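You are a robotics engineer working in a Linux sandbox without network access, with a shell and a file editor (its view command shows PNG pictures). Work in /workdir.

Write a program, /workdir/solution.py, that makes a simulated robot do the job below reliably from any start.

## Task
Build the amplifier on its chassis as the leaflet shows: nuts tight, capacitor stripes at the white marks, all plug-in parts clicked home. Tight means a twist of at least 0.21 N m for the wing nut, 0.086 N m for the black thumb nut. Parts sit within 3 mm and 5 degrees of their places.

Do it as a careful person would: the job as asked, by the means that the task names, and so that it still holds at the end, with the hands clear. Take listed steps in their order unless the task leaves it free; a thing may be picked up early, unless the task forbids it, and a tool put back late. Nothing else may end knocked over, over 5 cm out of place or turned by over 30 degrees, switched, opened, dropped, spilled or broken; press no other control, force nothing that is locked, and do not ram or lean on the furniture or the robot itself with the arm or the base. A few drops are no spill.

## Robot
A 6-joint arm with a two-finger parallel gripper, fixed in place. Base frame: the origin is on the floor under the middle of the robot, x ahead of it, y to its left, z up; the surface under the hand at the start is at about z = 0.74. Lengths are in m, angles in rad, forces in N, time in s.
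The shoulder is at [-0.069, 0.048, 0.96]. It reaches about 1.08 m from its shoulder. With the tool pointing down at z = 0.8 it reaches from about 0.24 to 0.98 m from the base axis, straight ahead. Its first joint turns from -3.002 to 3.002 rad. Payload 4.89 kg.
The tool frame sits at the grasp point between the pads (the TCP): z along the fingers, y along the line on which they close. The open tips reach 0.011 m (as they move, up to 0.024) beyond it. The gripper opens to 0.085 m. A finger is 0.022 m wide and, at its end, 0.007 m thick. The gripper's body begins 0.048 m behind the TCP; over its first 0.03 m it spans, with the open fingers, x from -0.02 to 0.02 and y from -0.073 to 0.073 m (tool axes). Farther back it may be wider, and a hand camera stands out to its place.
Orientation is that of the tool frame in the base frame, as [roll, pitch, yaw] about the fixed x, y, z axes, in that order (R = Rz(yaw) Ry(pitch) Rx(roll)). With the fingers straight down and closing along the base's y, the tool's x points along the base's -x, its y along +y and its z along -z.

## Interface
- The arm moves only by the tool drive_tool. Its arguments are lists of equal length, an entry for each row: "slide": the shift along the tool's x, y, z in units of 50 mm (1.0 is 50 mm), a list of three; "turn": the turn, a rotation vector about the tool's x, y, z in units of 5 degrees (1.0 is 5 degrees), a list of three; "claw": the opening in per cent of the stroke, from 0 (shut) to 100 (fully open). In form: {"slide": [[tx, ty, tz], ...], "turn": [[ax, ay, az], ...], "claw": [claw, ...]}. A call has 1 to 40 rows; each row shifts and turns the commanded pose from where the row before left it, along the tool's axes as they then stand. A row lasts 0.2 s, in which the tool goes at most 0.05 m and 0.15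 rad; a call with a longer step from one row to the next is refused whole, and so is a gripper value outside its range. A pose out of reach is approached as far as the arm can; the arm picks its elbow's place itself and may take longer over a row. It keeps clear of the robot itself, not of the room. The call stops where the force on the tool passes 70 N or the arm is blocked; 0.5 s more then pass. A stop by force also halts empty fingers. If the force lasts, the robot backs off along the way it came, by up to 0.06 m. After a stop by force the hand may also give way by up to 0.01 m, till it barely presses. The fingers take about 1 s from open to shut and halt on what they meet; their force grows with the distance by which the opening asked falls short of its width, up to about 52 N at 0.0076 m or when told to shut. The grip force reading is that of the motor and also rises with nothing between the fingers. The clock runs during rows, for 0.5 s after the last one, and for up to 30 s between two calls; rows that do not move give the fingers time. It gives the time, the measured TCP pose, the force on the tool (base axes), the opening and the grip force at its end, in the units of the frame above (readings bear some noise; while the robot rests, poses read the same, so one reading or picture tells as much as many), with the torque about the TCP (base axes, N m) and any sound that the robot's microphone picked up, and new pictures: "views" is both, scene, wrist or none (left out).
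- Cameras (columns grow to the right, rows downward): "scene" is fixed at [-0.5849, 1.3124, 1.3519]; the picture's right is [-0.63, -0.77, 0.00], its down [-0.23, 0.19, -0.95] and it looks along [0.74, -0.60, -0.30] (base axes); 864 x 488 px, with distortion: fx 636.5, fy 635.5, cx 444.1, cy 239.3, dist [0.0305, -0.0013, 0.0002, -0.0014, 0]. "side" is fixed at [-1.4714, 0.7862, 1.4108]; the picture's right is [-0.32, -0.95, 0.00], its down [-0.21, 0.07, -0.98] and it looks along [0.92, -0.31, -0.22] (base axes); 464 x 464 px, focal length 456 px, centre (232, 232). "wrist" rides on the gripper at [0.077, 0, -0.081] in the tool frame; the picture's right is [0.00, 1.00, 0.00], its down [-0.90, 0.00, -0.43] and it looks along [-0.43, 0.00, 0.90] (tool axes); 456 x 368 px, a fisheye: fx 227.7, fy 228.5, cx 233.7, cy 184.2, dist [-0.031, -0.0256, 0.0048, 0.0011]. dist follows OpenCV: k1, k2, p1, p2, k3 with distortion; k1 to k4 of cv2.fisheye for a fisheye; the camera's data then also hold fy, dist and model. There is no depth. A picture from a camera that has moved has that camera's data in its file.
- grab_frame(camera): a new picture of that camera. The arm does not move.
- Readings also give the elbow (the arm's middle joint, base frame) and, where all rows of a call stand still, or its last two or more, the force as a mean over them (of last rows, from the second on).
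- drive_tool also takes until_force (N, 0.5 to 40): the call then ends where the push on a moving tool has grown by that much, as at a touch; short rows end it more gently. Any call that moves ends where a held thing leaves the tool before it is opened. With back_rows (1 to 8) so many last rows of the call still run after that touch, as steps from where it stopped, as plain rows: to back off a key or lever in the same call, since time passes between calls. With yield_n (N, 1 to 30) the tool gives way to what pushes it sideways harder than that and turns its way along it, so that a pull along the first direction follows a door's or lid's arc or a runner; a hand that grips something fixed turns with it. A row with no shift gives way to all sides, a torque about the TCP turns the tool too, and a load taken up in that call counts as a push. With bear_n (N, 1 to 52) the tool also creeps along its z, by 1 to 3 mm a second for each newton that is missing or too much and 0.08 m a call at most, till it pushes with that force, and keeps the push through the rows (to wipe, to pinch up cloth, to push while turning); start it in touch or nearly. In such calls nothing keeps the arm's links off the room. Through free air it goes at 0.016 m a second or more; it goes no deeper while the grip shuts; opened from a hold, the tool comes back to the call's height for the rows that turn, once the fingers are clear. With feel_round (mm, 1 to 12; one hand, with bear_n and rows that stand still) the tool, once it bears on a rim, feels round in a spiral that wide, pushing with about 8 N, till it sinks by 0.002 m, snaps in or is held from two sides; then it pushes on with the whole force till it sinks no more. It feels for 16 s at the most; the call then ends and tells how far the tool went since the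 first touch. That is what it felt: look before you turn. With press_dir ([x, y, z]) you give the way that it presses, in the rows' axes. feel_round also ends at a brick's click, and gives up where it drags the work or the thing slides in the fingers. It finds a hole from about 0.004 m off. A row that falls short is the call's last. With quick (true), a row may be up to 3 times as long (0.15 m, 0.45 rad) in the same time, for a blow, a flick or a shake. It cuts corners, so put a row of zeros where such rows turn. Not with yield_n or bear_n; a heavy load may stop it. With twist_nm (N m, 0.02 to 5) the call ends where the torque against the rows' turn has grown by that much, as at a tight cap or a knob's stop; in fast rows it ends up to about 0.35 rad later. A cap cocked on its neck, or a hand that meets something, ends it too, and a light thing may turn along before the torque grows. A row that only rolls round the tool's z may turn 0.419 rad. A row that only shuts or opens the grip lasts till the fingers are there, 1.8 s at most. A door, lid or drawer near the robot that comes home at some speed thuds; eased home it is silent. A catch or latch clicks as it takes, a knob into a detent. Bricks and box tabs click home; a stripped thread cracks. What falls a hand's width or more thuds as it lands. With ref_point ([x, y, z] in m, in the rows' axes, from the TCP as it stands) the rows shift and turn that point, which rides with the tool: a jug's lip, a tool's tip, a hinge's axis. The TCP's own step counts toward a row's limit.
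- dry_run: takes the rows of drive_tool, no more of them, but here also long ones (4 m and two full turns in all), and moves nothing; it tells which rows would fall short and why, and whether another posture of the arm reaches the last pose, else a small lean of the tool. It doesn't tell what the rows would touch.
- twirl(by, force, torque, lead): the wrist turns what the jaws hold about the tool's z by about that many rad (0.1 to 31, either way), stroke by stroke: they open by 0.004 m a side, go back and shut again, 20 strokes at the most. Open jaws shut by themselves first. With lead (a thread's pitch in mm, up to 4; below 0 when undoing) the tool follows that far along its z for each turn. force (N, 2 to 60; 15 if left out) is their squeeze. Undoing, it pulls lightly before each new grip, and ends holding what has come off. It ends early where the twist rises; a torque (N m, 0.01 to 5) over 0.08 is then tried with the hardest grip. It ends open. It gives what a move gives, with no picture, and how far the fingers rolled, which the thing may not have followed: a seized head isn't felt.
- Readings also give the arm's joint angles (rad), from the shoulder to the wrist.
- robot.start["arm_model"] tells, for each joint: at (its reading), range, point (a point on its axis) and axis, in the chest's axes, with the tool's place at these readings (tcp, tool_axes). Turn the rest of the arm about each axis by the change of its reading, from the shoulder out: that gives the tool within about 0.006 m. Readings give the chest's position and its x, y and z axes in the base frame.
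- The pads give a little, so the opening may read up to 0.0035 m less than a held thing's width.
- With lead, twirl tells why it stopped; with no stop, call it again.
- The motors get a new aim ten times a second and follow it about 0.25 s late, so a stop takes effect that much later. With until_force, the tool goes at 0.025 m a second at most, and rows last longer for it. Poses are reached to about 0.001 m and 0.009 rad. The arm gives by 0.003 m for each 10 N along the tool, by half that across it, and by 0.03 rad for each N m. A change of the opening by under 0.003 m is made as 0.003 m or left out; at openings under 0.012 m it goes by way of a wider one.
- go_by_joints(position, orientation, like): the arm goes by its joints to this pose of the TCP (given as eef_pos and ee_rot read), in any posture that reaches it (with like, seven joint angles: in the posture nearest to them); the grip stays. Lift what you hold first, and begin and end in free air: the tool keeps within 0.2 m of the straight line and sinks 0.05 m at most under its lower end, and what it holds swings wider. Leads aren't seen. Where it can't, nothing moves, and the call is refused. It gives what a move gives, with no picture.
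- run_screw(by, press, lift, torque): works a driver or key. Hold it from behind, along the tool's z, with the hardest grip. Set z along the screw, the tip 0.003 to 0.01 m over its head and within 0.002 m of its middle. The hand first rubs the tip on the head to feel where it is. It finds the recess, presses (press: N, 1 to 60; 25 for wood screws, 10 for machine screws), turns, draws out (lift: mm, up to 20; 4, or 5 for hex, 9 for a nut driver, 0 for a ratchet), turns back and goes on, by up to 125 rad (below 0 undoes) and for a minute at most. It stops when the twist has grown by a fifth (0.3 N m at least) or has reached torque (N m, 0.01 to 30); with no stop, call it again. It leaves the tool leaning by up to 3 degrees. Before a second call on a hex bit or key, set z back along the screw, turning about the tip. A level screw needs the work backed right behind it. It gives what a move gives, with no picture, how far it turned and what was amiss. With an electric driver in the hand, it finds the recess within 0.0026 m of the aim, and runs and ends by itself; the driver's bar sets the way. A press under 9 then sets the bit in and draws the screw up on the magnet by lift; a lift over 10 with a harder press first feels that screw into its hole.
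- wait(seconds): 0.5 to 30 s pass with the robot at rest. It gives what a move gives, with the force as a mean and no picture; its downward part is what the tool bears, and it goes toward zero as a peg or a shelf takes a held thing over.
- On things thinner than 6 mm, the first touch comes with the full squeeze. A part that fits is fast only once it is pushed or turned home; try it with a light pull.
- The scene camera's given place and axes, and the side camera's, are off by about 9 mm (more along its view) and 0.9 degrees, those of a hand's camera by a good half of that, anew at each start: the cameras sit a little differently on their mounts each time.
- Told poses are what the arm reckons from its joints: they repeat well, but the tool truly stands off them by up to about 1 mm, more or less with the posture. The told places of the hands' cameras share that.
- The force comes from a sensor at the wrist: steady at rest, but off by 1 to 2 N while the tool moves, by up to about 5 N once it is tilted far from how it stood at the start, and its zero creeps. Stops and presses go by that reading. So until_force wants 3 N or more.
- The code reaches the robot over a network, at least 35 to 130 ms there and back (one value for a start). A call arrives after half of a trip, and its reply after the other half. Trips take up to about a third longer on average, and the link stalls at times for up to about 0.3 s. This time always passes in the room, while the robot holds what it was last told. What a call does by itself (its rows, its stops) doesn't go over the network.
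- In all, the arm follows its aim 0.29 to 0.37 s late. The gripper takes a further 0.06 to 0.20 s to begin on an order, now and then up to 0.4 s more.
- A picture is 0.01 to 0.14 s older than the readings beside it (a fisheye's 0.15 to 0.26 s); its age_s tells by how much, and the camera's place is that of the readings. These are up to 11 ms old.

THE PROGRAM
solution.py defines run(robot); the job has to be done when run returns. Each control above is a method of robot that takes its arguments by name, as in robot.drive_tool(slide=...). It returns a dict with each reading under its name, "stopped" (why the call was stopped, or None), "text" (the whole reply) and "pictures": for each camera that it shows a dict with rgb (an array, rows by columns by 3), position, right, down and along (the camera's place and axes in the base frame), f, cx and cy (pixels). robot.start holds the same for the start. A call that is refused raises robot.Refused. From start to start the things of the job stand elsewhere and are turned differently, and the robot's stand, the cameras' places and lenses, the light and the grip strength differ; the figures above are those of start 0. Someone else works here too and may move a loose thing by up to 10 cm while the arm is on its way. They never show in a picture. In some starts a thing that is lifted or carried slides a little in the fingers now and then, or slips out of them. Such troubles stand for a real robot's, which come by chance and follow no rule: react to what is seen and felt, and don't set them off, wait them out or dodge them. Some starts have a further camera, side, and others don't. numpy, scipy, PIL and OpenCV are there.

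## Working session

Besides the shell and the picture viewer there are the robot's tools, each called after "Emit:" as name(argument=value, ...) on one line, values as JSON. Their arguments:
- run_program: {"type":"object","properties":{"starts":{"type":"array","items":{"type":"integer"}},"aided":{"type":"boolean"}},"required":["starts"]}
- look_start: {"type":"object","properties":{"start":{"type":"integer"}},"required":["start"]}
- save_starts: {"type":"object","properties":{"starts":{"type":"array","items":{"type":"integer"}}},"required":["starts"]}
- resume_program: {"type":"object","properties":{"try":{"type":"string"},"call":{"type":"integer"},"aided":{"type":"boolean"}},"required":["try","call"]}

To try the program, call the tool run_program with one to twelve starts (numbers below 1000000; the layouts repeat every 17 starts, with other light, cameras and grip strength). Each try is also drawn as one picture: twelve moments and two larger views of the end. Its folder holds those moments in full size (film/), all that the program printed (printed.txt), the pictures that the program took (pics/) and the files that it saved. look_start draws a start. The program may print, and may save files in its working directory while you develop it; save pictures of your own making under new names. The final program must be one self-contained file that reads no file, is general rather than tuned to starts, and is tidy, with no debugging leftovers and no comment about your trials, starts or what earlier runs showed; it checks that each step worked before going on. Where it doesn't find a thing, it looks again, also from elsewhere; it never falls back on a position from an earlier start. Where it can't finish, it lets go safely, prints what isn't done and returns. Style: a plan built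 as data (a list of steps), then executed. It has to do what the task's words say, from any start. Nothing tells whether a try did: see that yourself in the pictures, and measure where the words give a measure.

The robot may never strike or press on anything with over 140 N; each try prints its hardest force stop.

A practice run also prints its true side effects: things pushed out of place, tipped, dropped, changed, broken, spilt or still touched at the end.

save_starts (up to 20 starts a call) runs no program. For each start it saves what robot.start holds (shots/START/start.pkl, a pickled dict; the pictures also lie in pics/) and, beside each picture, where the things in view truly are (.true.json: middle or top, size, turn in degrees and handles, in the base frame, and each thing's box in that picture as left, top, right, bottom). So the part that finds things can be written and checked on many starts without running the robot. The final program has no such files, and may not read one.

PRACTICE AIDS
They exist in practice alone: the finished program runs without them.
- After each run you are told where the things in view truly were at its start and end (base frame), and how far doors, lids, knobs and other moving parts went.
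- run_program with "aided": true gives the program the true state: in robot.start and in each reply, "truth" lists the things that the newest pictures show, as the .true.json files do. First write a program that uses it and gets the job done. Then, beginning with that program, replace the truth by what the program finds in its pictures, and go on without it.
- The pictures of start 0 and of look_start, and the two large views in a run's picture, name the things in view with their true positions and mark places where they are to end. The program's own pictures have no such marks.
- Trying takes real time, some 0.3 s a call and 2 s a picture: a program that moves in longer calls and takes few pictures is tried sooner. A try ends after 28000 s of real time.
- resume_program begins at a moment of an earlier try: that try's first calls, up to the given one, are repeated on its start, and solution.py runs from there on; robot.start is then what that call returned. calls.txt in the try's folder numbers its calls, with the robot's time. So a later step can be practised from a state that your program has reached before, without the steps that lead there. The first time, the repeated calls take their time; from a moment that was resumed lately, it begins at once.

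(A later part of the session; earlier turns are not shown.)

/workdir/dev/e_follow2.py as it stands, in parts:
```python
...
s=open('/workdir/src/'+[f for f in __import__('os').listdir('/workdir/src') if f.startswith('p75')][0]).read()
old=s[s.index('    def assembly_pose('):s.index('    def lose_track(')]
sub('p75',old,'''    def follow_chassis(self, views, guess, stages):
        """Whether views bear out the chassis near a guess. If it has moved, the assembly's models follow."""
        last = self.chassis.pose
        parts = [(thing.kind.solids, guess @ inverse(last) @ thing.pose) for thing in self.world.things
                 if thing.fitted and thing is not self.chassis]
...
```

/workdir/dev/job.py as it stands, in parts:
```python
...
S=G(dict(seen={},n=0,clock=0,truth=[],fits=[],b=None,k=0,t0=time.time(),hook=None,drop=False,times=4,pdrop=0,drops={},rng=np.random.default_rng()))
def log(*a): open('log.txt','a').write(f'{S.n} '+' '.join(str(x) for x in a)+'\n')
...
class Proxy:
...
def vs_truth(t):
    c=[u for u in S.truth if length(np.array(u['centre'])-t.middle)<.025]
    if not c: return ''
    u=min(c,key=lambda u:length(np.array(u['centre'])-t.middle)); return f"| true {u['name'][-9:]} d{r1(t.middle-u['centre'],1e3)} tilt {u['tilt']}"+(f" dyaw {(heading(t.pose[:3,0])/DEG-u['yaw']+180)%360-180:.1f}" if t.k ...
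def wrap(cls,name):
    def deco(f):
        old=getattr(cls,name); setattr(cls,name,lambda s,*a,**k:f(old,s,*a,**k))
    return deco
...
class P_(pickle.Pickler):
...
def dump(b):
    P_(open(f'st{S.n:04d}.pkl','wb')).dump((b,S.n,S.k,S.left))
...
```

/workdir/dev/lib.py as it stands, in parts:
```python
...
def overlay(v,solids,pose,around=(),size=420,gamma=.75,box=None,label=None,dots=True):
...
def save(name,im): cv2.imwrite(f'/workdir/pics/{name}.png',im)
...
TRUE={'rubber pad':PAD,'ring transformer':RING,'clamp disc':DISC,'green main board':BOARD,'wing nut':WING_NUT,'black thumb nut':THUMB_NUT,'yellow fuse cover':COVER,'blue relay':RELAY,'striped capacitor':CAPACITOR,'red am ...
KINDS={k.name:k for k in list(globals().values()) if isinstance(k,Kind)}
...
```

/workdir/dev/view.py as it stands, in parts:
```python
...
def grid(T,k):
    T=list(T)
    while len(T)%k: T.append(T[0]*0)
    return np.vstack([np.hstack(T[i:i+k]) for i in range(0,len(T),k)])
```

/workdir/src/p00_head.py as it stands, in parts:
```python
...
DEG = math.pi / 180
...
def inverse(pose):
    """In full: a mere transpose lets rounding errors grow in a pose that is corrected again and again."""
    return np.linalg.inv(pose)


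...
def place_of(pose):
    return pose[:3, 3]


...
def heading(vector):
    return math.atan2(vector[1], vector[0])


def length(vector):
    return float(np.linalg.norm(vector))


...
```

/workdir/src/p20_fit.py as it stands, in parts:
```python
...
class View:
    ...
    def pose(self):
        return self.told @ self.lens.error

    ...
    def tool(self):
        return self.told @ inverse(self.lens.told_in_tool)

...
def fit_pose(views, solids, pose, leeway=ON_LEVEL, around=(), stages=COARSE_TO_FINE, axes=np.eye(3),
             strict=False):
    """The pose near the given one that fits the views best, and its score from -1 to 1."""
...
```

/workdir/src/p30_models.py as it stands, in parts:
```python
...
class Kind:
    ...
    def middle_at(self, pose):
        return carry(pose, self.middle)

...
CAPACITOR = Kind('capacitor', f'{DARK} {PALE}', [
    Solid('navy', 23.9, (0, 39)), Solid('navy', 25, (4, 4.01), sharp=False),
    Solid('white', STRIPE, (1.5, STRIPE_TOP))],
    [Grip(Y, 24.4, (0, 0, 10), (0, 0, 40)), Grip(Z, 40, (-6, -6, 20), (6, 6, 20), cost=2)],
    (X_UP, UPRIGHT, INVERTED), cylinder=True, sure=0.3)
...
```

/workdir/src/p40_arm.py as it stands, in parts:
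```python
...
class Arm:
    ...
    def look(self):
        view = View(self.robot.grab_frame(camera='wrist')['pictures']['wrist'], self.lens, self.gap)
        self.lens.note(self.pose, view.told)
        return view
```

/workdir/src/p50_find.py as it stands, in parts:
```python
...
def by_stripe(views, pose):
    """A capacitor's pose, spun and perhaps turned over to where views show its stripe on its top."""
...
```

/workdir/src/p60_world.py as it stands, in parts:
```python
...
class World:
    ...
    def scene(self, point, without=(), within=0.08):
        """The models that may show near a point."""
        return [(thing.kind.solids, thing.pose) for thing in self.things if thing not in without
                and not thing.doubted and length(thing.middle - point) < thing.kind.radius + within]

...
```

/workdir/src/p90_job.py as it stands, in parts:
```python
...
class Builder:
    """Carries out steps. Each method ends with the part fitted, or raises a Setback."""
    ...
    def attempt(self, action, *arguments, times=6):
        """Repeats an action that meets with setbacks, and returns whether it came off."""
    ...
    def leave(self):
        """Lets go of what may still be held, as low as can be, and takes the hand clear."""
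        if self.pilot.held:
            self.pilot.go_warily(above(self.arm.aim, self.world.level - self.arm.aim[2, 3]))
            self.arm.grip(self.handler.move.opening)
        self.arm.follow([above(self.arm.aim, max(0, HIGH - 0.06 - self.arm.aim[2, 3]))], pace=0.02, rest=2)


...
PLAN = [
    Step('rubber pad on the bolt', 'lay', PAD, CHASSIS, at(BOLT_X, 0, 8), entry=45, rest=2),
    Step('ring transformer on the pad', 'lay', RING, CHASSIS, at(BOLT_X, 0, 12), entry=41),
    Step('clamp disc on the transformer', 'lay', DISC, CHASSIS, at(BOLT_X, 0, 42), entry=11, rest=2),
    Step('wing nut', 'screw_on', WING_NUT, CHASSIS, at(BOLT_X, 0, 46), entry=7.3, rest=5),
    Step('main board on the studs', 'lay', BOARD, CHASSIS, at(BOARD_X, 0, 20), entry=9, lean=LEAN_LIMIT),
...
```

```bash
cd /workdir; cat > solution.py <<'E'
import sys; sys.path.insert(0,'/workdir/dev')
import job; from job import *
def caps(tag):
    log('   TRUE',tag,[(u['name'][-6:],u['yaw'],u['tilt']) for u in S.truth if 'apac' in u['name'] or 'board' in u['name'].lower()])
@wrap(Scout,'refit')
def _(old,s,t,views):
    old(s,t,views)
    if t.kind is CAPACITOR:
        P_(open(f'cap{S.n:04d}.pkl','wb')).dump((S.b,views,t.pose,list(S.truth))); log('   refit',len(views),f'{heading(t.pose[:3,0])/DEG:.1f}',vs_truth(t))
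@wrap(Handler,'measure_hold')
def _(old,s,v):
    P=old(s,v)
    if s.pilot.held.kind is CAPACITOR: P_(open(f'caph{S.n:04d}.pkl','wb')).dump((S.b,[v],P,list(S.truth))); caps(f'held {heading(P[:3,0])/DEG:.1f}')
    return P
@wrap(Builder,'plug')
def _(old,s,step,base,seat):
    old(s,step,base,seat); v=s.arm.look(); P=base.pose@seat; caps(f'after {heading(P[:3,0])/DEG:.1f}')
    P_(open(f'capa{S.n:04d}.pkl','wb')).dump((S.b,[v],P,list(S.truth)))
def run(robot):
    S.b=b=Builder(Proxy(robot),PLAN); b.attempt(b.scout.take_stock,times=2)
    for i in (4,11,12): b.attempt(b.do,PLAN[i])
    b.leave()
E
cat dev/lib.py; cat dev/st.py
```

```text
"""loads the source parts into one namespace"""
import glob as _g, pickle, sys, os, time, json
for _f in sorted(_g.glob('/workdir/src/p*.py')):
    exec(compile(open(_f).read(),_f,'exec'))
np.set_printoptions(precision=4,suppress=True,linewidth=170)
def loadv(f,lens,gap=0.085):
    d=pickle.load(open(f,'rb')); v=View(d['pic'],lens,d.get('gap',gap)); v.d=d; v.name=os.path.basename(f)[:-4]; return v
def grid(T,k):
    T=list(T); h=max(t.shape[0] for t in T); w=max(t.shape[1] for t in T)
    T=[np.pad(t,((0,h-t.shape[0]),(0,w-t.shape[1]),(0,0))) for t in T]
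    while len(T)%k: T.append(T[0]*0)
    return np.vstack([np.hstack(T[i:i+k]) for i in range(0,len(T),k)])
def overlay(v,solids,pose,around=(),size=420,gamma=.75,box=None,label=None,dots=True):
    e=Edges(v,solids,pose,around,spacing=1.3)
    px=e.pixels if len(e.pixels) else v.pixels(place_of(pose))[None]
    c=(px.min(0)+px.max(0))/2; h=(px.max(0)-px.min(0)).max()/2+10
    if box is not None: c,h=box
    k=size/(2*h); M=np.array([[k,0,size/2-k*c[0]],[0,k,size/2-k*c[1]]])
    im=cv2.warpAffine(v.raw[...,::-1].copy(),M,(size,size),flags=cv2.INTER_CUBIC)
    im=(255*(im/255.)**gamma).astype(np.uint8)
    if len(e.pixels) and dots:
        s=e.support(np.zeros(len(e.pixels)))
        for p,q in zip(e.pixels,s):
            cv2.circle(im,tuple(int(a) for a in np.rint((M@np.r_[p,1])*8)),6,(0,255,0) if q>.2 else (0,255,255) if q>-.2 else (255,0,255),-1,cv2.LINE_AA,3)
    cv2.putText(im,f'{label or getattr(v,"name","")} {e.score():.2f}',(3,14),0,.5,(255,255,255),1,cv2.LINE_AA)
    return im
def save(name,im): cv2.imwrite(f'/workdir/pics/{name}.png',im)
def fitdims(build,dims,views,pose,lens,fixed=(),cam=False,posedof=(1,1,0,0,0,1),iters=((2,4),(1,3),(1,2),(1,2)),perview=0.0003,around=(),sig=2.0):
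    """dims: dict of mm values. Fits dims, pose and optionally the mount."""
    names=[k for k in dims if k not in fixed]; dims=dict(dims); nv=len(views); off=np.zeros((nv,3))
    for scale,reach in iters:
        S=build(**dims); E=[];J=[]
        pert=[build(**{**dims,k:dims[k]+1e-4}) for k in names]
        for vi,v in enumerate(views):
            P=shift(*off[vi])@pose
            e=Edges(v,S,P,around,scale=scale,reach=reach,spacing=3.137); 
            if not len(e.points): continue
            C=inverse(v.pose)@P; eye=carry(inverse(P),v.eye); cols=[]
            e.step=3.137*scale*length(place_of(P)-v.eye)/v.focal[0]; e.all_points=np.vstack([s.edges(eye,e.step)[0] for s in S if s.sharp]); e.kept=lengths(e.points[:,None]-e.all_points).argmin(1)
            for Sp in pert:
                pts=np.vstack([s.edges(eye,e.step)[0] for s in Sp if s.sharp])
                if len(pts)!=len(e.all_points): cols.append(np.zeros(len(e.points))); continue
                cols.append(((v.project(carry(C,pts[e.kept]))-e.pixels)*e.across).sum(1)/1e-4)
            for a in np.eye(6): cols.append(e.predicted(inverse(v.pose)@turned_about(shift(*a[:3]*1e-6)@P,place_of(P),a[3:]*1e-6))/1e-6)
            for a in np.eye(6): cols.append(e.predicted(inverse(v.pose@nudge(a*1e-6))@P)/1e-6)
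            B=np.zeros((len(e.points),3*nv))
            for k in range(3): B[:,3*vi+k]=cols[len(names)+k]
            E.append(e); J.append(np.c_[np.array(cols).T,B])
        lee=np.r_[np.full(len(names),sig),np.array(posedof)*[.01,.01,.01,.1,.1,.1]+1e-9,(np.array([.005]*3+[.02]*3) if cam else np.full(6,1e-9)),np.full(3*nv,perview+1e-9)]
        x=np.zeros(len(lee)); JJ=np.vstack(J); x0=np.r_[np.zeros(len(names)+12),off.ravel()]
        for slack in (2,1.2,.8,.5,.4,.4):
            F=[e.matches(j@x,slack) for e,j in zip(E,J)]
            r=(np.concatenate([f[0] for f in F])-JJ@x); w=np.concatenate([f[1] for f in F])/(1+(r/slack/scale)**2)/(.6*scale)**2
            N=JJ.T@(JJ*w[:,None])+np.diag(lee**-2.); x=x+np.linalg.solve(N,JJ.T@(w*r)-(x+x0)/lee**2)
        n=len(names)
        for k,d in zip(names,x): dims[k]+=d
        pose=turned_about(shift(*x[n:n+3])@pose,place_of(pose)+x[n:n+3],x[n+3:n+6]); lens.error=lens.error@nudge(x[n+6:n+12]); off+=x[n+12:].reshape(-1,3)
    sd=np.sqrt(np.diag(np.linalg.inv(N)))
    print('rms',np.sqrt((w*r*r).sum()/w.sum()).round(3),'score',np.mean([e.score() for e in E]).round(2),'pose',as_six(pose),'mount',as_six(lens.error),'off sd mm',off.std(0)*1000)
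    print(', '.join(f'{k}={dims[k]:.2f}'+(f'(±{s:.1f})' if s>.15 else '') for k,s in zip(names,sd)))
    return dims,pose,off
def ortho(v,pose,hx,hy,res,z=0):
    Xg,Yg=np.meshgrid(np.arange(-hx,hx,res),-np.arange(-hy,hy,res)-res*0)
    m=v.pixels(carry(pose,np.stack([Xg,Yg,Xg*0+z],-1))).astype(np.float32)
    return cv2.remap(v.raw[...,::-1].copy(),m[...,0],m[...,1],cv2.INTER_CUBIC)
def G(d): return type('o',(),d)
def loadp(f,lens,gap=0.085):
    d=json.load(open(f[:-4]+'.json')); d['rgb']=cv2.imread(f)[...,::-1].copy(); v=View(d,lens,gap); v.name=f.split('/')[-3][-7:]+'/'+f.split('/')[-1][:3]; return v
def survey(s):
    r=f'/workdir/data/{s}/'; lens=Lens(); C,lens.error=pickle.load(open(r+'cal.pkl','rb'))
    return C,[loadv(f,lens) for f in sorted(_g.glob(r+'sv*.pkl'))],[loadv(f,lens) for f in sorted(_g.glob(r+'cal?.pkl'))],pickle.load(open(r+'truth.pkl','rb'))
TRUE={'rubber pad':PAD,'ring transformer':RING,'clamp disc':DISC,'green main board':BOARD,'wing nut':WING_NUT,'black thumb nut':THUMB_NUT,'yellow fuse cover':COVER,'blue relay':RELAY,'striped capacitor':CAPACITOR,'red amplifier card':CARD,'blue control board':CONTROL,'grey ribbed knob':GREY_KNOB,'orange ribbed knob':ORANGE_KNOB,'white ceramic fuse':FUSE}
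KINDS={k.name:k for k in list(globals().values()) if isinstance(k,Kind)}
def world_of(s):
    "world from the truth-seeded poses"
    C,V,K,truth=survey(s); V=V+K[:1]; w=World(); R=Relief(V,C); w.things=[Thing(CHASSIS,C,True),Thing(LEAFLET,R.leaflet())]
    w.things+=[Thing(KINDS[n],P) for n,P in pickle.load(open('/workdir/dev/poses.pkl','rb'))[s] if n!='disc rest']
    F=sightings(V,CARD_RACK,.74,lambda p:length(p-carry(C,[.24,-.05,0]))<.06); w.things.append(Thing(CARD_RACK,F[0][1]))
    for t in w.things: R.leave_out(t.kind,t.pose,.012 if t.kind not in (PAD,DISC) else .02)
    w.take_relief(R); return w,C
def kin(s=0): return Kinematics(pickle.load(open(f'/workdir/shots/{s}/start.pkl','rb')))
def render(v,scene,c,h,size=420):
    k=2*h/size; px=c+k*(np.mgrid[:size,:size].T-size/2)
    _,paint,face,normal=trace([*scene,(finger_solids(v.gap),v.tool)],v.eye,v.rays(px.reshape(-1,2)))
    im=(shaded(paint,normal)*(.85+.15*normal[:,:1])).reshape(size,size,3)[...,::-1]
    real=cv2.remap(v.raw[...,::-1].copy(),px[...,0].astype('f'),px[...,1].astype('f'),cv2.INTER_CUBIC)
    g=lambda a:(255*(np.clip(a,0,255)/255.)**.75).astype(np.uint8)
    return g(real),g(im)
def closeset(s):
    r=f'/workdir/data/c{s}/'; lens=Lens(); lens.error,T,frame,heights,bench=pickle.load(open(r+'world.pkl','rb'))
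    w=World(); w.things=[Thing(KINDS[n],P,n=='chassis',l) for n,P,l in T]
    V={i:[loadv(f,lens) for f in sorted(_g.glob(r+f'*_t{i:02d}.pkl'))] for i in range(len(T))}
    return w,V,pickle.load(open(r+'truth.pkl','rb')),[loadv(f,lens) for f in sorted(_g.glob(r+'*_sv.pkl'))]
def truth_at(truth,p,r=.012):
    t=min(truth,key=lambda t:length((np.array(t['centre'])-p)[:2])); return t if length((np.array(t['centre'])-p)[:2])<r else None
def shim(b):
    w=b.world
    if not hasattr(w,'claims'): w.claims,w.snags=[],[]; w.relief.surveyed=w.relief.heights.copy()
    if not hasattr(b.scout,'misses'): b.scout.misses=[]
    return b
from lib import *
def state(path):
    class U(pickle.Unpickler):
        def persistent_load(s,i): return None if i=='robot' else KINDS[i]
    return shim(U(open(path,"rb")).load()[0])
import glob,re
def views_of(r):
    lens=pickle.load(open(r+'lens.pkl','rb')); L=[l.split() for l in open(r+'views.txt')]
    F=sorted(glob.glob(r+'pics/*_wrist.png'),key=lambda f:int(f.split('/')[-1].split('_')[0]))[1:]
    assert len(F)>=len(L),(len(F),len(L))
    return {int(n):(f,float(g)) for (n,g),f in zip(L,F)},lens
def show(m): return None if m is None else f'c{m.cost:.2f} {lean_of(m.source@m.hold)/DEG:.0f}/{lean_of(m.goal@m.hold)/DEG:.0f} w{m.width*1e3:.0f} tip {np.round(carry(m.hold,[0,0,tip_depth(m.width)])*1e3,1).tolist()}'
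```

Emit:
run_program(starts=[133,135], aided=true)

```text
start 133: the program ran to its end; ended at 456 s after 204 calls; force stops 0; side effects: none; picture: runs/067_start133/film.png
truly, at the start (base frame, m): rubber pad middle [0.12, 0.582, 0.762], turned -44.0 degrees; ring transformer middle [0.29, 0.796, 0.755], turned -180.0 degrees; clamp disc middle [0.18, 0.645, 0.762], turned -44.0 degrees; green main board middle [0.818, 0.35, 0.753], turned -158.0 degrees; wing nut middle [0.163, 0.494, 0.746], turned 69.0 degrees; black thumb nut middle [0.068, 0.616, 0.748], turned -27.0 degrees; black thumb nut middle [0.197, 0.768, 0.75], turned -11.0 degrees; yellow fuse cover middle [0.716, 0.189, 0.749], turned 146.0 degrees; blue relay middle [0.237, 0.682, 0.746], turned -168.0 degrees; striped capacitor middle [0.61, 0.002, 0.752], turned 173.0 degrees; striped capacitor middle [0.56, 0.066, 0.752], turned 68.0 degrees; red amplifier card middle [0.289, 0.326, 0.747], turned -86.0 degrees; red amplifier card middle [0.543, 0.485, 0.747], turned -39.0 degrees; blue control board middle [0.329, 0.211, 0.755], turned 129.0 degrees; grey ribbed knob middle [0.555, -0.104, 0.748], turned 76.0 degrees; grey ribbed knob middle [0.446, 0.196, 0.748], turned 103.0 degrees
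truly, at the end (base frame, m): rubber pad middle [0.12, 0.582, 0.762], turned -44.0 degrees; ring transformer middle [0.29, 0.796, 0.755], turned -180.0 degrees; clamp disc middle [0.18, 0.645, 0.762], turned -44.0 degrees; green main board middle [0.45, 0.384, 0.773], turned -45.0 degrees; wing nut middle [0.163, 0.494, 0.746], turned 69.0 degrees; black thumb nut middle [0.068, 0.616, 0.748], turned -27.0 degrees; black thumb nut middle [0.197, 0.768, 0.75], turned -11.0 degrees; white ceramic fuse middle [0.719, 0.036, 0.753], turned -16.0 degrees; white ceramic fuse middle [0.727, 0.067, 0.753], turned -16.0 degrees; yellow fuse cover middle [0.716, 0.189, 0.749], turned 146.0 degrees; blue relay middle [0.237, 0.682, 0.746], turned -168.0 degrees; striped capacitor middle [0.468, 0.423, 0.782], turned -45.0 degrees; striped capacitor middle [0.411, 0.366, 0.782], turned -45.0 degrees; red amplifier card middle [0.289, 0.326, 0.747], turned -86.0 degrees; red amplifier card middle [0.543, 0.485, 0.747], turned -39.0 degrees; blue control board middle [0.329, 0.211, 0.755], turned 129.0 degrees

start 135: the program ran to its end; ended at 470 s after 201 calls; force stops 0; side effects: none; picture: runs/067_start135/film.png
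truly, at the start (base frame, m): rubber pad middle [0.464, 0.327, 0.762], turned -92.0 degrees; ring transformer middle [0.383, -0.145, 0.755], turned -94.0 degrees; clamp disc middle [0.55, 0.324, 0.762], turned -92.0 degrees; green main board middle [0.812, -0.285, 0.753], turned 175.0 degrees; wing nut middle [0.674, 0.129, 0.746], turned 108.0 degrees; black thumb nut middle [0.296, 0.348, 0.748], turned 165.0 degrees; black thumb nut middle [0.624, 0.277, 0.75], turned -118.0 degrees; white ceramic fuse middle [0.477, -0.469, 0.753], turned -83.0 degrees; white ceramic fuse middle [0.509, -0.465, 0.753], turned -83.0 degrees; yellow fuse cover middle [0.718, -0.477, 0.749], turned -133.0 degrees; blue relay middle [0.682, 0.204, 0.746], turned 138.0 degrees; striped capacitor middle [0.397, -0.306, 0.752], turned -23.0 degrees; striped capacitor middle [0.611, -0.282, 0.752], turned 16.0 degrees; red amplifier card middle [0.408, 0.017, 0.747], turned -111.0 degrees; red amplifier card middle [0.675, -0.158, 0.747], turned -6.0 degrees; blue control board middle [0.509, -0.377, 0.755], turned -26.0 degrees
truly, at the end (base frame, m): rubber pad middle [0.464, 0.327, 0.762], turned -92.0 degrees; ring transformer middle [0.383, -0.145, 0.755], turned -94.0 degrees; clamp disc middle [0.55, 0.324, 0.762], turned -92.0 degrees; green main board middle [0.54, -0.047, 0.773], turned -90.0 degrees; wing nut middle [0.674, 0.129, 0.746], turned 108.0 degrees; black thumb nut middle [0.296, 0.348, 0.748], turned 165.0 degrees; black thumb nut middle [0.624, 0.277, 0.75], turned -118.0 degrees; white ceramic fuse middle [0.477, -0.469, 0.753], turned -83.0 degrees; white ceramic fuse middle [0.509, -0.465, 0.753], turned -83.0 degrees; yellow fuse cover middle [0.718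, -0.477, 0.749], turned -133.0 degrees; blue relay middle [0.682, 0.204, 0.746], turned 138.0 degrees; striped capacitor middle [0.5, -0.032, 0.782], turned -76.0 degrees; striped capacitor middle [0.58, -0.032, 0.782], turned -90.0 degrees; red amplifier card middle [0.408, 0.017, 0.747], turned -111.0 degrees; red amplifier card middle [0.675, -0.158, 0.747], turned -6.0 degrees; blue control board middle [0.509, -0.377, 0.755], turned -26.0 degrees
```

```bash
cd /workdir; for s in 133 135; do echo == $s; grep -v stock runs/067_start$s/log.txt | sed -n '/back capacitor/,$p' | cut -c1-260; done
```

```text
== 133
71 == back capacitor clock 169 real 158
81    refit 3 -0.9 | true capacitor d[0.8, -0.2, 0.8] tilt 90
81  examine capacitor->capacitor merit 1.11 at [429.7, -156.6, 12.5] moved [-0.6, 0.8, -0.0] z [1.0, 0.0, 0.0]  | true capacitor d[0.8, -0.2, 0.8] tilt 90
81  take cost -0.38 lean 30/60 w24 tip [-5.6, -0.0, 21.7]
83    refit 4 -0.8 | true capacitor d[0.8, -0.3, 0.8] tilt 90
90    hover [0.0, -0.1, -0.0] 0.45 last 0.42 gap 0.0248 F [-1.6, -1.1, -3.4]
99   sink -1.1:0 -2.1:-0 -3.3:-0 -4.4:-0 -5.1:0 -5.2:3 F [0.9, 0.6, 4.1]
108    refit 3 60.9 | true capacitor d[1.2, 0.0, 0.4] tilt 0 dyaw -0.1
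108  examine capacitor->capacitor merit 0.93 at [455.3, -156.2, 20.1] moved [0.8, -0.4, -0.2] z [-0.0, 0.0, 1.0]  | true capacitor d[1.2, 0.0, 0.4] tilt 0 dyaw -0.1
108  take cost -0.82 lean 0/0 w24 tip [0.0, 0.0, 10.0]
111    refit 4 60.9 | true capacitor d[1.2, -0.1, 0.4] tilt 0 dyaw -0.1
118    hover [0.0, -0.1, -0.0] 0.27 last 0.28 gap 0.0248 F [-0.6, -0.8, -0.7]
122   hold [0.3, -0.4, -0.1] [-0.0, -0.0, -0.0] 0.45 [-2.3, -0.4, 2.3] [-0.6, 6.9, 0.0] 0.46 | true capacitor d[0.4, -0.3, 0.5] tilt 0 dyaw 0.1
122    TRUE held -44.9 [(' board', -45.0, 0), ('acitor', -45.0, 0), ('acitor', 68.0, 90), (' board', 129.0, 0)]
123   lined up: off [-0.0, -0.1] [-0.4, -2.9, 3.9]
123   base [0.1, 0.1, -0.0] 0.42
132   heard: snap
132   sink 8.3:-0 7.1:3 6.2:5 5.7:9 5.5:12 4.1:14 3.7:17 0.2:13* F [-3.8, -1.8, 13.2]
138    TRUE after -45.1 [(' board', -45.0, 0), ('acitor', -45.0, 0), ('acitor', 68.0, 90), (' board', 129.0, 0)]
138 == front capacitor clock 308 real 297
148    refit 3 67.7 | true capacitor d[0.6, -0.7, 0.8] tilt 90
148  examine capacitor->capacitor merit 1.07 at [349.8, -146.5, 12.5] moved [-0.3, -0.2, 0.0] z [1.0, 0.0, -0.0]  | true capacitor d[0.6, -0.7, 0.8] tilt 90
148  take cost -0.34 lean 45/45 w24 tip [-4.0, -0.1, 21.0]
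150    refit 4 67.6 | true capacitor d[0.8, -0.8, 0.8] tilt 90
157    hover [0.2, -0.1, -0.0] 0.47 last 0.57 gap 0.0248 F [-0.2, -0.4, -3.5]
166   sink -1.1:-0 -2.1:-1 -3.2:-1 -4.3:-1 -5.1:-0 -5.1:2 F [-1.8, 0.7, 2.6]
175    refit 3 -176.7 | true capacitor d[0.4, -0.7, 0.4] tilt 0 dyaw 0.3
175  examine capacitor->capacitor merit 1.07 at [346.0, -144.5, 20.1] moved [1.2, -0.0, -0.6] z [0.0, -0.0, 1.0]  | true capacitor d[0.4, -0.7, 0.4] tilt 0 dyaw 0.3
175  take cost -0.84 lean 0/0 w24 tip [0.0, 0.0, 10.0]
178    refit 4 -176.5 | true capacitor d[0.3, -0.6, 0.4] tilt 0 dyaw 0.5
185    hover [-0.1, 0.0, -0.0] 0.44 last 0.25 gap 0.0248 F [-0.6, 0.1, -0.7]
188   hold [1.0, -0.5, -0.4] [0.0, 0.1, -0.2] 0.55 [0.7, -0.5, -0.4] [-0.4, 2.1, -0.4] 0.58 | true capacitor d[1.2, -0.6, 1.4] tilt 0 dyaw -0.1
188    TRUE held -45.1 [(' board', -45.0, 0), ('acitor', -45.0, 0), ('acitor', -45.0, 0), (' board', 129.0, 0)]
189   lined up: off [-0.5, 0.0] [-3.2, 4.3, -0.0]
189   base [0.3, 0.5, 0.0] 0.68
198   heard: snap
198   sink 8.5:1 7.8:3 7.0:7 6.3:10 6.0:14 4.2:16 3.9:20 0.4:17* F [-5.6, -5.4, 16.7]
203    TRUE after -45.1 [(' board', -45.0, 0), ('acitor', -45.0, 0), ('acitor', -45.0, 0), (' board', 129.0, 0)]
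== 135
71 == back capacitor clock 182 real 165
81    refit 3 16.9 | true capacitor d[0.0, -1.8, 1.0] tilt 90
81  examine capacitor->capacitor merit 1.17 at [283.2, 71.7, 12.5] moved [0.5, 0.3, 0.0] z [1.0, 0.0, -0.0]  | true capacitor d[0.0, -1.8, 1.0] tilt 90
81  take cost -0.37 lean 60/30 w24 tip [-1.3, -0.0, 18.8]
83    refit 4 17.0 | true capacitor d[-0.0, -1.9, 1.0] tilt 90
90    hover [-0.0, -0.0, 0.0] 0.53 last 0.50 gap 0.0248 F [0.2, -0.1, -0.9]
98   sink -1.0:-0 -2.1:0 -3.2:0 -4.3:0 -4.4:3 F [0.3, -0.0, 2.8]
107    refit 3 149.5 | true capacitor d[-0.3, -1.1, 0.6] tilt 0 dyaw -0.5
107  examine capacitor->capacitor merit 1.15 at [265.5, 70.4, 20.1] moved [0.1, -1.0, -1.3] z [0.0, -0.0, 1.0]  | true capacitor d[-0.3, -1.1, 0.6] tilt 0 dyaw -0.5
107  take cost -0.84 lean 0/0 w24 tip [0.0, 0.0, 10.0]
110    refit 4 150.3 | true capacitor d[-0.1, -1.0, 0.6] tilt 0 dyaw 0.3
117    hover [0.2, 0.1, -0.0] 0.50 last 0.35 gap 0.0248 F [0.1, 0.0, -0.3]
120   hold [1.4, -0.6, -0.3] [-0.0, 0.0, -0.1] 0.60 [3.0, -0.3, -2.0] [0.2, -1.1, -0.5] 0.67 | true capacitor d[-0.3, -1.0, 1.3] tilt 0 dyaw 0.2
120    TRUE held -89.8 [(' board', -90.0, 0), ('acitor', -23.0, 90), ('acitor', -90.0, 0), (' board', -26.0, 0)]
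121   lined up: off [-0.3, 0.3] [2.2, 1.8, -1.8]
121   base [0.1, -0.1, -0.0] 0.59
130   heard: snap
130   sink 9.0:0 7.5:2 6.1:5 5.6:9 5.2:13 4.1:15 3.8:18 0.1:15* F [-1.9, 0.7, 15.1]
135    TRUE after -90.2 [(' board', -90.0, 0), ('acitor', -23.0, 90), ('acitor', -90.0, 0), (' board', -26.0, 0)]
135 == front capacitor clock 322 real 299
146    refit 3 157.5 | true capacitor d[0.2, -1.6, 1.0] tilt 90
146  examine capacitor->capacitor merit 1.10 at [307.4, -141.2, 12.5] moved [-0.1, 0.4, -0.0] z [1.0, -0.0, -0.0]  | true capacitor d[0.2, -1.6, 1.0] tilt 90
146  take cost -0.37 lean 60/30 w24 tip [-1.3, 0.0, 18.8]
148    refit 4 157.6 | true capacitor d[0.1, -1.6, 1.0] tilt 90
155    hover [-0.1, -0.0, -0.0] 0.53 last 0.45 gap 0.0248 F [0.5, 1.0, -1.2]
164   sink -1.2:0 -2.5:0 -3.8:-0 -5.0:-0 -5.5:1 -5.5:3 F [0.5, -0.3, 3.3]
173    refit 3 114.6 | true capacitor d[0.4, -1.3, 0.6] tilt 0 dyaw -0.4
173  examine capacitor->capacitor merit 1.12 at [331.1, -153.9, 20.1] moved [0.2, -1.1, -0.8] z [-0.0, 0.0, 1.0]  | true capacitor d[0.4, -1.3, 0.6] tilt 0 dyaw -0.4
173  take cost -0.84 lean 0/0 w24 tip [0.0, 0.0, 10.0]
176    refit 4 115.0 | true capacitor d[0.5, -1.2, 0.6] tilt 0 dyaw -0.0
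183    hover [0.1, 0.0, -0.0] 0.45 last 0.18 gap 0.0248 F [0.5, 0.4, -0.1]
186   hold [0.6, 0.1, -0.2] [-0.0, 0.0, 0.0] 0.10 [-0.3, -0.0, 0.7] [-0.4, 2.4, 0.1] 0.12 | true capacitor d[0.1, -0.7, 0.5] tilt 0 dyaw -13.6
186    TRUE held -90.6 [(' board', -90.0, 0), ('acitor', -77.0, 0), ('acitor', -90.0, 0), (' board', -26.0, 0)]
187   lined up: off [-0.7, -0.1] [2.4, 0.2, -0.6]
187   base [0.1, 0.5, -0.0] 0.72
195   heard: snap
195   sink 8.7:-0 7.0:1 5.8:3 5.1:7 3.8:10 3.0:12 -0.0:10* F [-1.1, 1.0, 10.3]
200    TRUE after -90.1 [(' board', -90.0, 0), ('acitor', -76.0, 0), ('acitor', -90.0, 0), (' board', -26.0, 0)]
```

```bash
cd /workdir/dev; cat > t_caph.py <<'E'
from st import *
def load(path):
    class U(pickle.Unpickler):
        def persistent_load(s,i): return None if i=='robot' else KINDS[i]
    return U(open(path,'rb')).load()
T=[]
for f in sorted(glob.glob('/workdir/runs/067*/cap[ha]*.pkl')):
    b,V,P,truth=load(f); u=min(truth,key=lambda u:length(np.array(u['centre'])-CAPACITOR.middle_at(P)))
    Q=by_stripe(V,P); print(f[-25:],round(heading(P[:3,0])/DEG,1),round(heading(Q[:3,0])/DEG,1),Q[2,2].round(2),u['yaw'])
    T.append(overlay(V[0],CAPACITOR.solids,Q,size=330,dots=False,label=f[-16:]))
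save('a',grid(T,4))
E
python t_caph.py
```

```text
067_start133/capa0138.pkl -45.1 -42.2 1.0 -45.0
067_start133/capa0203.pkl -45.1 -45.9 1.0 -45.0
067_start133/caph0122.pkl -44.9 -44.8 1.0 -45.0
067_start133/caph0188.pkl -45.1 -48.1 1.0 -45.0
067_start135/capa0135.pkl -90.2 -88.2 1.0 -90.0
067_start135/capa0200.pkl -90.1 -78.5 1.0 -76.0
067_start135/caph0120.pkl -89.8 -92.7 1.0 -90.0
067_start135/caph0186.pkl -90.6 -77.3 1.0 -77.0
```

View /workdir/pics/a.png

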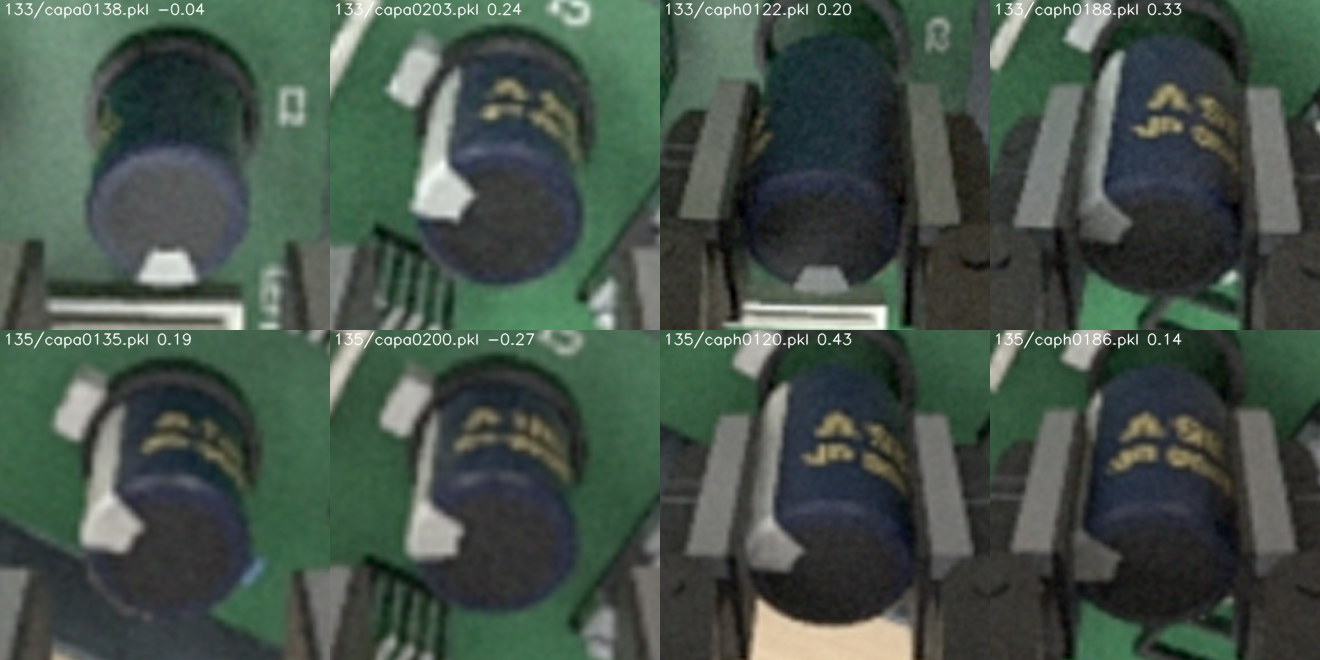

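```bash
cd /workdir/dev; cat ../src/p20*.py | sed -n 1,200p
```

```text
# ---------------------------------------------------------------- pictures

class Lens:
    """What all pictures of the hand camera share: its told place on the tool, and its error."""

    def __init__(self):
        self.told_in_tool, self.readings = CAMERA_IN_TOOL, 0
        self.error = np.eye(4)

    def note(self, tool, told):
        """Averages the told place over the readings, which are noisy."""
        self.readings += 1
        offset = as_six(inverse(tool @ self.told_in_tool) @ told)
        self.told_in_tool = self.told_in_tool @ nudge(offset / self.readings)


class View:
    """A picture of the hand camera. earlier is a view from the same place to compare it with."""

    def __init__(self, picture, lens, gap):
        self.lens, self.gap = lens, gap
        self.raw = np.asarray(picture['rgb'])
        self.focal = np.array([picture['f'], picture.get('fy', picture['f'])])
        self.centre = np.array([picture['cx'], picture['cy']])
        self.bend = np.r_[np.asarray(picture['dist'])[3::-1], 1.0]
        axes = np.array([picture[name] for name in ('right', 'down', 'along')], float).T
        self.told = shift(*picture['position'])
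        self.told[:3, :3] = Rotation.from_matrix(axes).as_matrix()
        self.tint = self.bench_colour() / COLOURS[BENCH]
        self.images, self.paints, self.earlier = {}, None, None

    def bench_colour(self):
        """How the lit wood of the bench comes out in this picture."""
        colours = cv2.blur(self.raw, (3, 3))[:260:3, ::3].reshape(-1, 3) + 1.0
        red, green, blue = colours.T
        wood = colours[(red > 60) & (np.abs(green / red - 0.85) < 0.13)
                       & (np.abs(blue / green - 0.76) < 0.16)]
        if len(wood) < 100:
            return COLOURS[BENCH]
        return np.median(wood[wood[:, 0] > 0.9 * np.median(wood[:, 0])], axis=0)

    @property
    def pose(self):
        return self.told @ self.lens.error

    @property
    def tool(self):
        return self.told @ inverse(self.lens.told_in_tool)

    @property
    def eye(self):
        return place_of(self.pose)

    def image(self, scale=1):
        """The picture in neutral light, smoothed for reading it at every scale-th pixel."""
        if scale not in self.images:
            sigma = math.hypot(0.45, 0.8 * math.sqrt(scale ** 2 - 1))
            self.images[scale] = cv2.GaussianBlur(np.float32(self.raw / self.tint), (0, 0), sigma)
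        return self.images[scale]

    def project(self, local):
        radius = np.hypot(local[..., 0], local[..., 1])
        angle = np.arctan2(radius, local[..., 2])
        bent = angle * np.polyval(self.bend, np.minimum(angle, 1.4) ** 2) / np.maximum(radius, 1e-9)
        return self.centre + self.focal * local[..., :2] * bent[..., None]

    def pixels(self, points):
        return self.project(carry(inverse(self.pose), points))

    def rays(self, pixels):
        flat = (pixels - self.centre) / self.focal
        bent = angle = np.maximum(np.linalg.norm(flat, axis=-1, keepdims=True), 1e-9)
        for _ in range(6):
            angle = bent / np.polyval(self.bend, np.minimum(angle, 1.4) ** 2)
        return np.concatenate([flat / bent * np.sin(angle), np.cos(angle)], -1) @ self.pose[:3, :3].T

    def on_level(self, pixels, height):
        ways = self.rays(np.asarray(pixels, float))
        return self.eye + ways * (height - self.eye[2]) / np.minimum(ways[..., 2:], -1e-3)

    def shows(self, pixels, margin=5):
        """Which pixels lie in the lens's circle and clear of the gripper's body."""
        rows, columns = self.raw.shape[:2]
        u, v = pixels[..., 0], pixels[..., 1]
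        aside = np.abs(u - self.centre[0])
        return ((np.minimum(u, v) > margin) & (u < columns - margin) & (v < rows - 45 - margin)
                & (lengths(pixels - self.centre) < 0.96 * self.focal[0] - margin)
                & ((v < 268 - margin) | (aside < 1050 * self.gap - 5)))

    def sample(self, pixels, scale=1):
        grid = pixels.astype(np.float32)
        return cv2.remap(self.image(scale), grid[..., 0], grid[..., 1], cv2.INTER_CUBIC,
                         borderMode=cv2.BORDER_REPLICATE)


# ---------------------------------------------------------------- fitting models to pictures

TAPS = np.arange(-3.0, 3.1)
FINE_TAPS = np.arange(-4.75, 4.8, 0.5)
APART = np.abs(FINE_TAPS[:, None] - FINE_TAPS)
BLUR = np.exp(-0.5 * ((TAPS[:, None] - FINE_TAPS) / 0.8) ** 2)
BLUR /= BLUR.sum(1, keepdims=True)
GRAIN = np.eye(3 * len(TAPS)) * 3.0 ** 2
MIDDLING = np.tile(0.7 * COLOURS[BENCH], len(TAPS))
ANYTHING = GRAIN + np.kron(BLUR @ np.exp(-APART / 25) @ BLUR.T, 55 ** 2 + np.eye(3) * 22 ** 2)


def appearance(scene, eye, ways):
    """The colour, paint and face that a scene shows along each of some rays."""
    _, paint, face, normal = trace(scene, eye, ways.reshape(-1, 3))
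    colour = COLOURS[paint] * (0.68 + 0.32 * np.maximum(normal[:, 2:], 0))
    return colour.reshape(ways.shape), paint.reshape(ways.shape[:-1]), face.reshape(ways.shape[:-1])


def log_density(error, covariance):
    misfit = ((error @ np.linalg.inv(covariance)) * error).sum(-1)
    return (-0.5 * (8 + error.shape[-1]) * np.log1p(misfit / 8)
            - 0.5 * np.linalg.slogdet(covariance)[1][..., None])


def profile_odds(seen, colour, paint, face):
    """The log-likelihood of the colours seen across edges, given how a scene appears there."""
    alike = (face[:, :, None] == face[:, None, :]) * np.exp(-0.5 * (APART / 12) ** 2)
    cover = GRAIN + np.kron(BLUR @ alike @ BLUR.T, np.eye(3) * 7 ** 2)
    for change in (0.3 * colour, np.repeat(GLOSS[paint][..., None], 3, -1)):
        effect = np.einsum('tf,nfc->ntcf', BLUR, change).reshape(len(colour), len(GRAIN), -1)
        cover += effect @ alike @ effect.transpose(0, 2, 1)
    return log_density(seen - (BLUR @ colour).reshape(len(colour), 1, -1), cover)


class Edges:
    """How well a view bears out a model's edges, for each shift across each of them.

    The colours across an edge are taken as a Gaussian process around the model's colours, which
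    lets every face vary in shade and gloss. The evidence is its odds against an arbitrary picture
    and, if strict, also against the scene without the model.
    """

    def __init__(self, view, solids, pose, around=(), scale=1, reach=3, spacing=3.5, strict=False):
        self.view = view
        eye = view.eye
        step = spacing * scale * length(place_of(pose) - eye) / view.focal[0]
        found = [s.edges(carry(inverse(pose), eye), step) for s in solids if s.sharp]
        points, ways = np.vstack([f[0] for f in found]), np.vstack([f[1] for f in found])
        world = carry(pose, points)
        pixels = view.pixels(world)
        along = view.pixels(carry(pose, points + ways * MM)) - pixels
        across = unit(along) @ [[0, 1], [-1, 0]]
        scene = [(solids, pose), (finger_solids(view.gap), view.tool), *around]
        far = lengths(world - eye)
        keep = np.flatnonzero(view.shows(pixels) & (lengths(along) * far > 0.07))
        keep = keep[trace(scene, eye, unit(world[keep] - eye))[0] > far[keep] - 0.3 * MM]
        taps = view.rays(pixels[keep, None] + across[keep, None] * FINE_TAPS[:, None] * scale)
        looks = [appearance(some, eye, taps) for some in (scene, scene[1:])[:1 + strict]]
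        _, paint, face = looks[0]
        half = len(FINE_TAPS) // 2
        good = (face[:, half - 1] != face[:, half]) & ~(paint[:, 3:-3] == HAND).any(1)
        keep = keep[good]
        self.points, self.pixels, self.across = points[keep], pixels[keep], across[keep]
        self.shifts = np.arange(-reach, reach + 0.1, 0.5) * scale
        self.scale = scale
        self.evidence = np.zeros((0, len(self.shifts)))
        if len(keep):
            seen = self.profiles(reach)
            own, *rivals = (profile_odds(seen, *(part[good] for part in look)) for look in looks)
            self.evidence = own - np.max([log_density(seen - MIDDLING, ANYTHING), *rivals], 0)

    def profiles(self, reach):
        """The picture's colours across each edge point, for each shift."""
        offsets = np.arange(TAPS[0] - reach, TAPS[-1] + reach + 0.1, 0.5) * self.scale
        line = self.view.sample(self.pixels[:, None] + self.across[:, None] * offsets[:, None], self.scale)
        windows = np.arange(len(self.shifts))[:, None] + 2 * np.arange(len(TAPS))
        return line[:, windows].reshape(len(line), len(self.shifts), -1)

    def support(self, shifts):
        """The bounded evidence of every edge point at these shifts (points along the last axis)."""
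        index = np.rint((shifts - self.shifts[0]) / (0.5 * self.scale)).astype(int)
        index = np.clip(index, 0, len(self.shifts) - 1)
        return np.tanh(self.evidence / 8)[np.arange(len(self.evidence)), index]

    def score(self):
        return float(self.support(np.zeros(len(self.evidence))).sum() / (len(self.evidence) + 3))

    def matches(self, predicted, slack):
        """The likeliest shift of each edge point near the predicted one, and its weight."""
        rows = np.arange(len(self.evidence))
        pull = 0.5 * ((self.shifts - predicted[:, None]) / (slack * self.scale)) ** 2
        best = np.clip((self.evidence - pull).argmax(1), 1, len(self.shifts) - 2)
        before, peak, after = (self.evidence[rows, best + k] for k in (-1, 0, 1))
        bend = np.maximum(2 * peak - before - after, 1e-6)
        within = np.clip((after - before) / (2 * bend), -1, 1)
        weight = bend / (bend + 1.5) / (1 + np.exp(-np.clip(peak / 2, -20, 20)))
        return self.shifts[best] + within * 0.5 * self.scale, weight * (np.abs(within) < 1)

    def predicted(self, camera_from_model):
        moved = self.view.project(carry(camera_from_model, self.points)) - self.pixels
        return (moved * self.across).sum(1)


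def settle(edge_sets, poses_for, leeway, values=None):
```

```bash
cd /workdir/dev; cat >> st.py <<'E'
def load(path):
    class U(pickle.Unpickler):
        def persistent_load(s,i): return None if i=='robot' else KINDS[i]
    return U(open(path,'rb')).load()
E
cat > t_caph.py <<'E'
from st import *
T=[]
for f in sorted(glob.glob('/workdir/runs/067*/cap[ha]*.pkl')):
    b,V,P,truth=load(f); u=min(truth,key=lambda u:length(np.array(u['centre'])-CAPACITOR.middle_at(P)))
    v=V[0]; Q=by_stripe(V,P); around=b.world.scene(place_of(P),[t for t in b.world.things if length(t.middle-CAPACITOR.middle_at(P))<.01],within=.15)
    R,f2=fit_pose(V,CAPACITOR.solids,Q,(0.0015,0.0005,0.0005,.004,.005,.1),around,axes=v.tool[:3,:3])
    R2=by_stripe(V,R)
    print(f[-25:],'in tool',round(heading((inverse(v.tool)@P)[:3,0])/DEG,1),[round(heading(A[:3,0])/DEG-u['yaw'],1) for A in (P,Q,R,R2)],round(f2,2),v.gap)
    T.append(overlay(V[0],CAPACITOR.solids,R,size=330,label=f[-16:]))
save('a',grid(T,4))
E
python t_caph.py; cd ..; grep -h "hold.*dyaw" runs/*/log.txt | awk '{print $NF}' | sort -n | tr '\n' ' '
```

```text
067_start133/capa0138.pkl in tool -179.8 [-0.1, 2.8, 1.1, 2.0] 0.27 0.0312
067_start133/capa0203.pkl in tool -60.2 [-0.1, -0.9, -0.9, -1.9] 0.59 0.0312
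067_start133/caph0122.pkl in tool 180.0 [0.1, 0.2, 0.1, 2.6] 0.47 0.0248
067_start133/caph0188.pkl in tool -60.2 [-0.1, -3.1, 1.1, -3.7] 0.58 0.0248
067_start135/capa0135.pkl in tool -60.3 [-0.2, 1.8, 0.8, 3.1] 0.56 0.0312
067_start135/capa0200.pkl in tool -60.0 [-14.1, -2.5, 1.8, -0.4] 0.57 0.0315
067_start135/caph0120.pkl in tool -60.1 [0.2, -2.7, 0.5, -2.6] 0.62 0.0248
067_start135/caph0186.pkl in tool -60.0 [-13.6, -0.3, 4.6, 1.5] 0.5 0.0245
-13.6 -0.9 -0.9 -0.8 -0.7 -0.5 -0.3 -0.2 -0.2 -0.2 -0.2 -0.1 -0.1 -0.1 -0.1 -0.1 -0.1 -0.1 -0.1 -0.0 0.0 0.0 0.0 0.0 0.1 0.1 0.1 0.1 0.1 0.2 0.2 0.2 0.2 0.3 0.4 0.4 0.4 0.5 0.6 0.7 0.9 1.0 1.1 1.1 
```

```bash
cd /workdir; grep -h -B1 "stop: .*left" runs/*/log.txt | grep -v "^--" | paste - - | grep -v TEST | awk '{print $1,$2,$3}' > /tmp/a; grep -h -B1 "stop: .*left" runs/*/log.txt | grep -v "^--" | paste - - | grep -v TEST | sed -E 's/^([0-9]+) +([a-z]+).*\t([0-9]+).*/\2 \1 \3/' | awk '{print $1,$3-$2}' | sort | uniq -c; head -30 runs/066_start134/calls.txt; cat dev/drops.py | head -30
```

```text
      1 base 10
      1 base 11
     15 hover 1
      1 hover 4
      1 hover 8
      1 sink 3
      1 span 680
     18 take 6
      5 take 7
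      1 take 8
     10 take 9
1 0.9 s drive_tool
2 3.5 s drive_tool
3 3.5 s grab_frame
4 6.8 s drive_tool
5 6.8 s grab_frame
6 12.0 s drive_tool
7 12.1 s grab_frame
8 15.4 s drive_tool
9 15.5 s grab_frame
10 19.4 s drive_tool
11 19.5 s grab_frame
12 22.8 s drive_tool
13 22.9 s grab_frame
14 25.8 s drive_tool
15 25.9 s grab_frame
16 29.2 s drive_tool
17 29.3 s grab_frame
18 32.0 s drive_tool
19 32.1 s grab_frame
20 35.2 s drive_tool
21 35.3 s grab_frame
22 39.0 s drive_tool
23 39.1 s grab_frame
24 45.0 s drive_tool
25 45.0 s grab_frame
26 49.0 s drive_tool
27 49.0 s grab_frame
28 55.6 s drive_tool
29 55.6 s grab_frame
30 59.8 s drive_tool
from job import *
def run(robot,order=None):
    proxy=Proxy(robot); S.b=b=Builder(proxy,PLAN)
    if not b.attempt(b.scout.take_stock,times=2): return
    C=b.scout.chassis.pose; bases={CHASSIS:C,BOARD:C@PLAN[4].seat}; bases[CONTROL]=bases[BOARD]@PLAN[15].seat
    res=[]
    for i in order or [*S.rng.permutation([16,18,10,15,13,11,9,7,5,3,2,1,0]),4]:
        if time.time()-S.t0>4500: break
        step=PLAN[i]; S.left=int(i); S.k+=1; S.drops={}; S.pdrop=1; goal=above(bases[step.base]@step.seat,step.rest*MM); log(f'== {step.name} real {time.time()-S.t0:.0f}')
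        try:
            b.scout.record_assembly()
            def first():
                if b.scout.fall is not None: return
                b.handler.fetch(step.kind,goal,(0,step.lean)); b.pilot.travel(above(b.handler.move.goal@b.pilot.hold,.06)); b.handler.set_down(b.handler.move.source)
            b.attempt(first,times=2); S.pdrop=0
            if b.scout.fall is None: res.append('-'); continue
            take=b.handler.take
            class Done(Exception): pass
            def take_(t,m,v):
                if length(t.kind.middle_at(m.goal)-t.kind.middle_at(goal))<.003: raise Done()
                return take(t,m,v)
            b.handler.take=take_
            try: ok=b.attempt(b.handler.fetch,step.kind,goal,(0,step.lean),times=2)
            except Done: ok=True
            finally: del b.handler.take
            log('RESULT',step.kind.name,ok); res.append('+' if ok else step.kind.name)
        except Exception:
            log('CRASH',traceback.format_exc()); res.append('CRASH'); b.leave(); b.pilot.held=None
        b.scout.fall=None
        for t in b.world.things:
```

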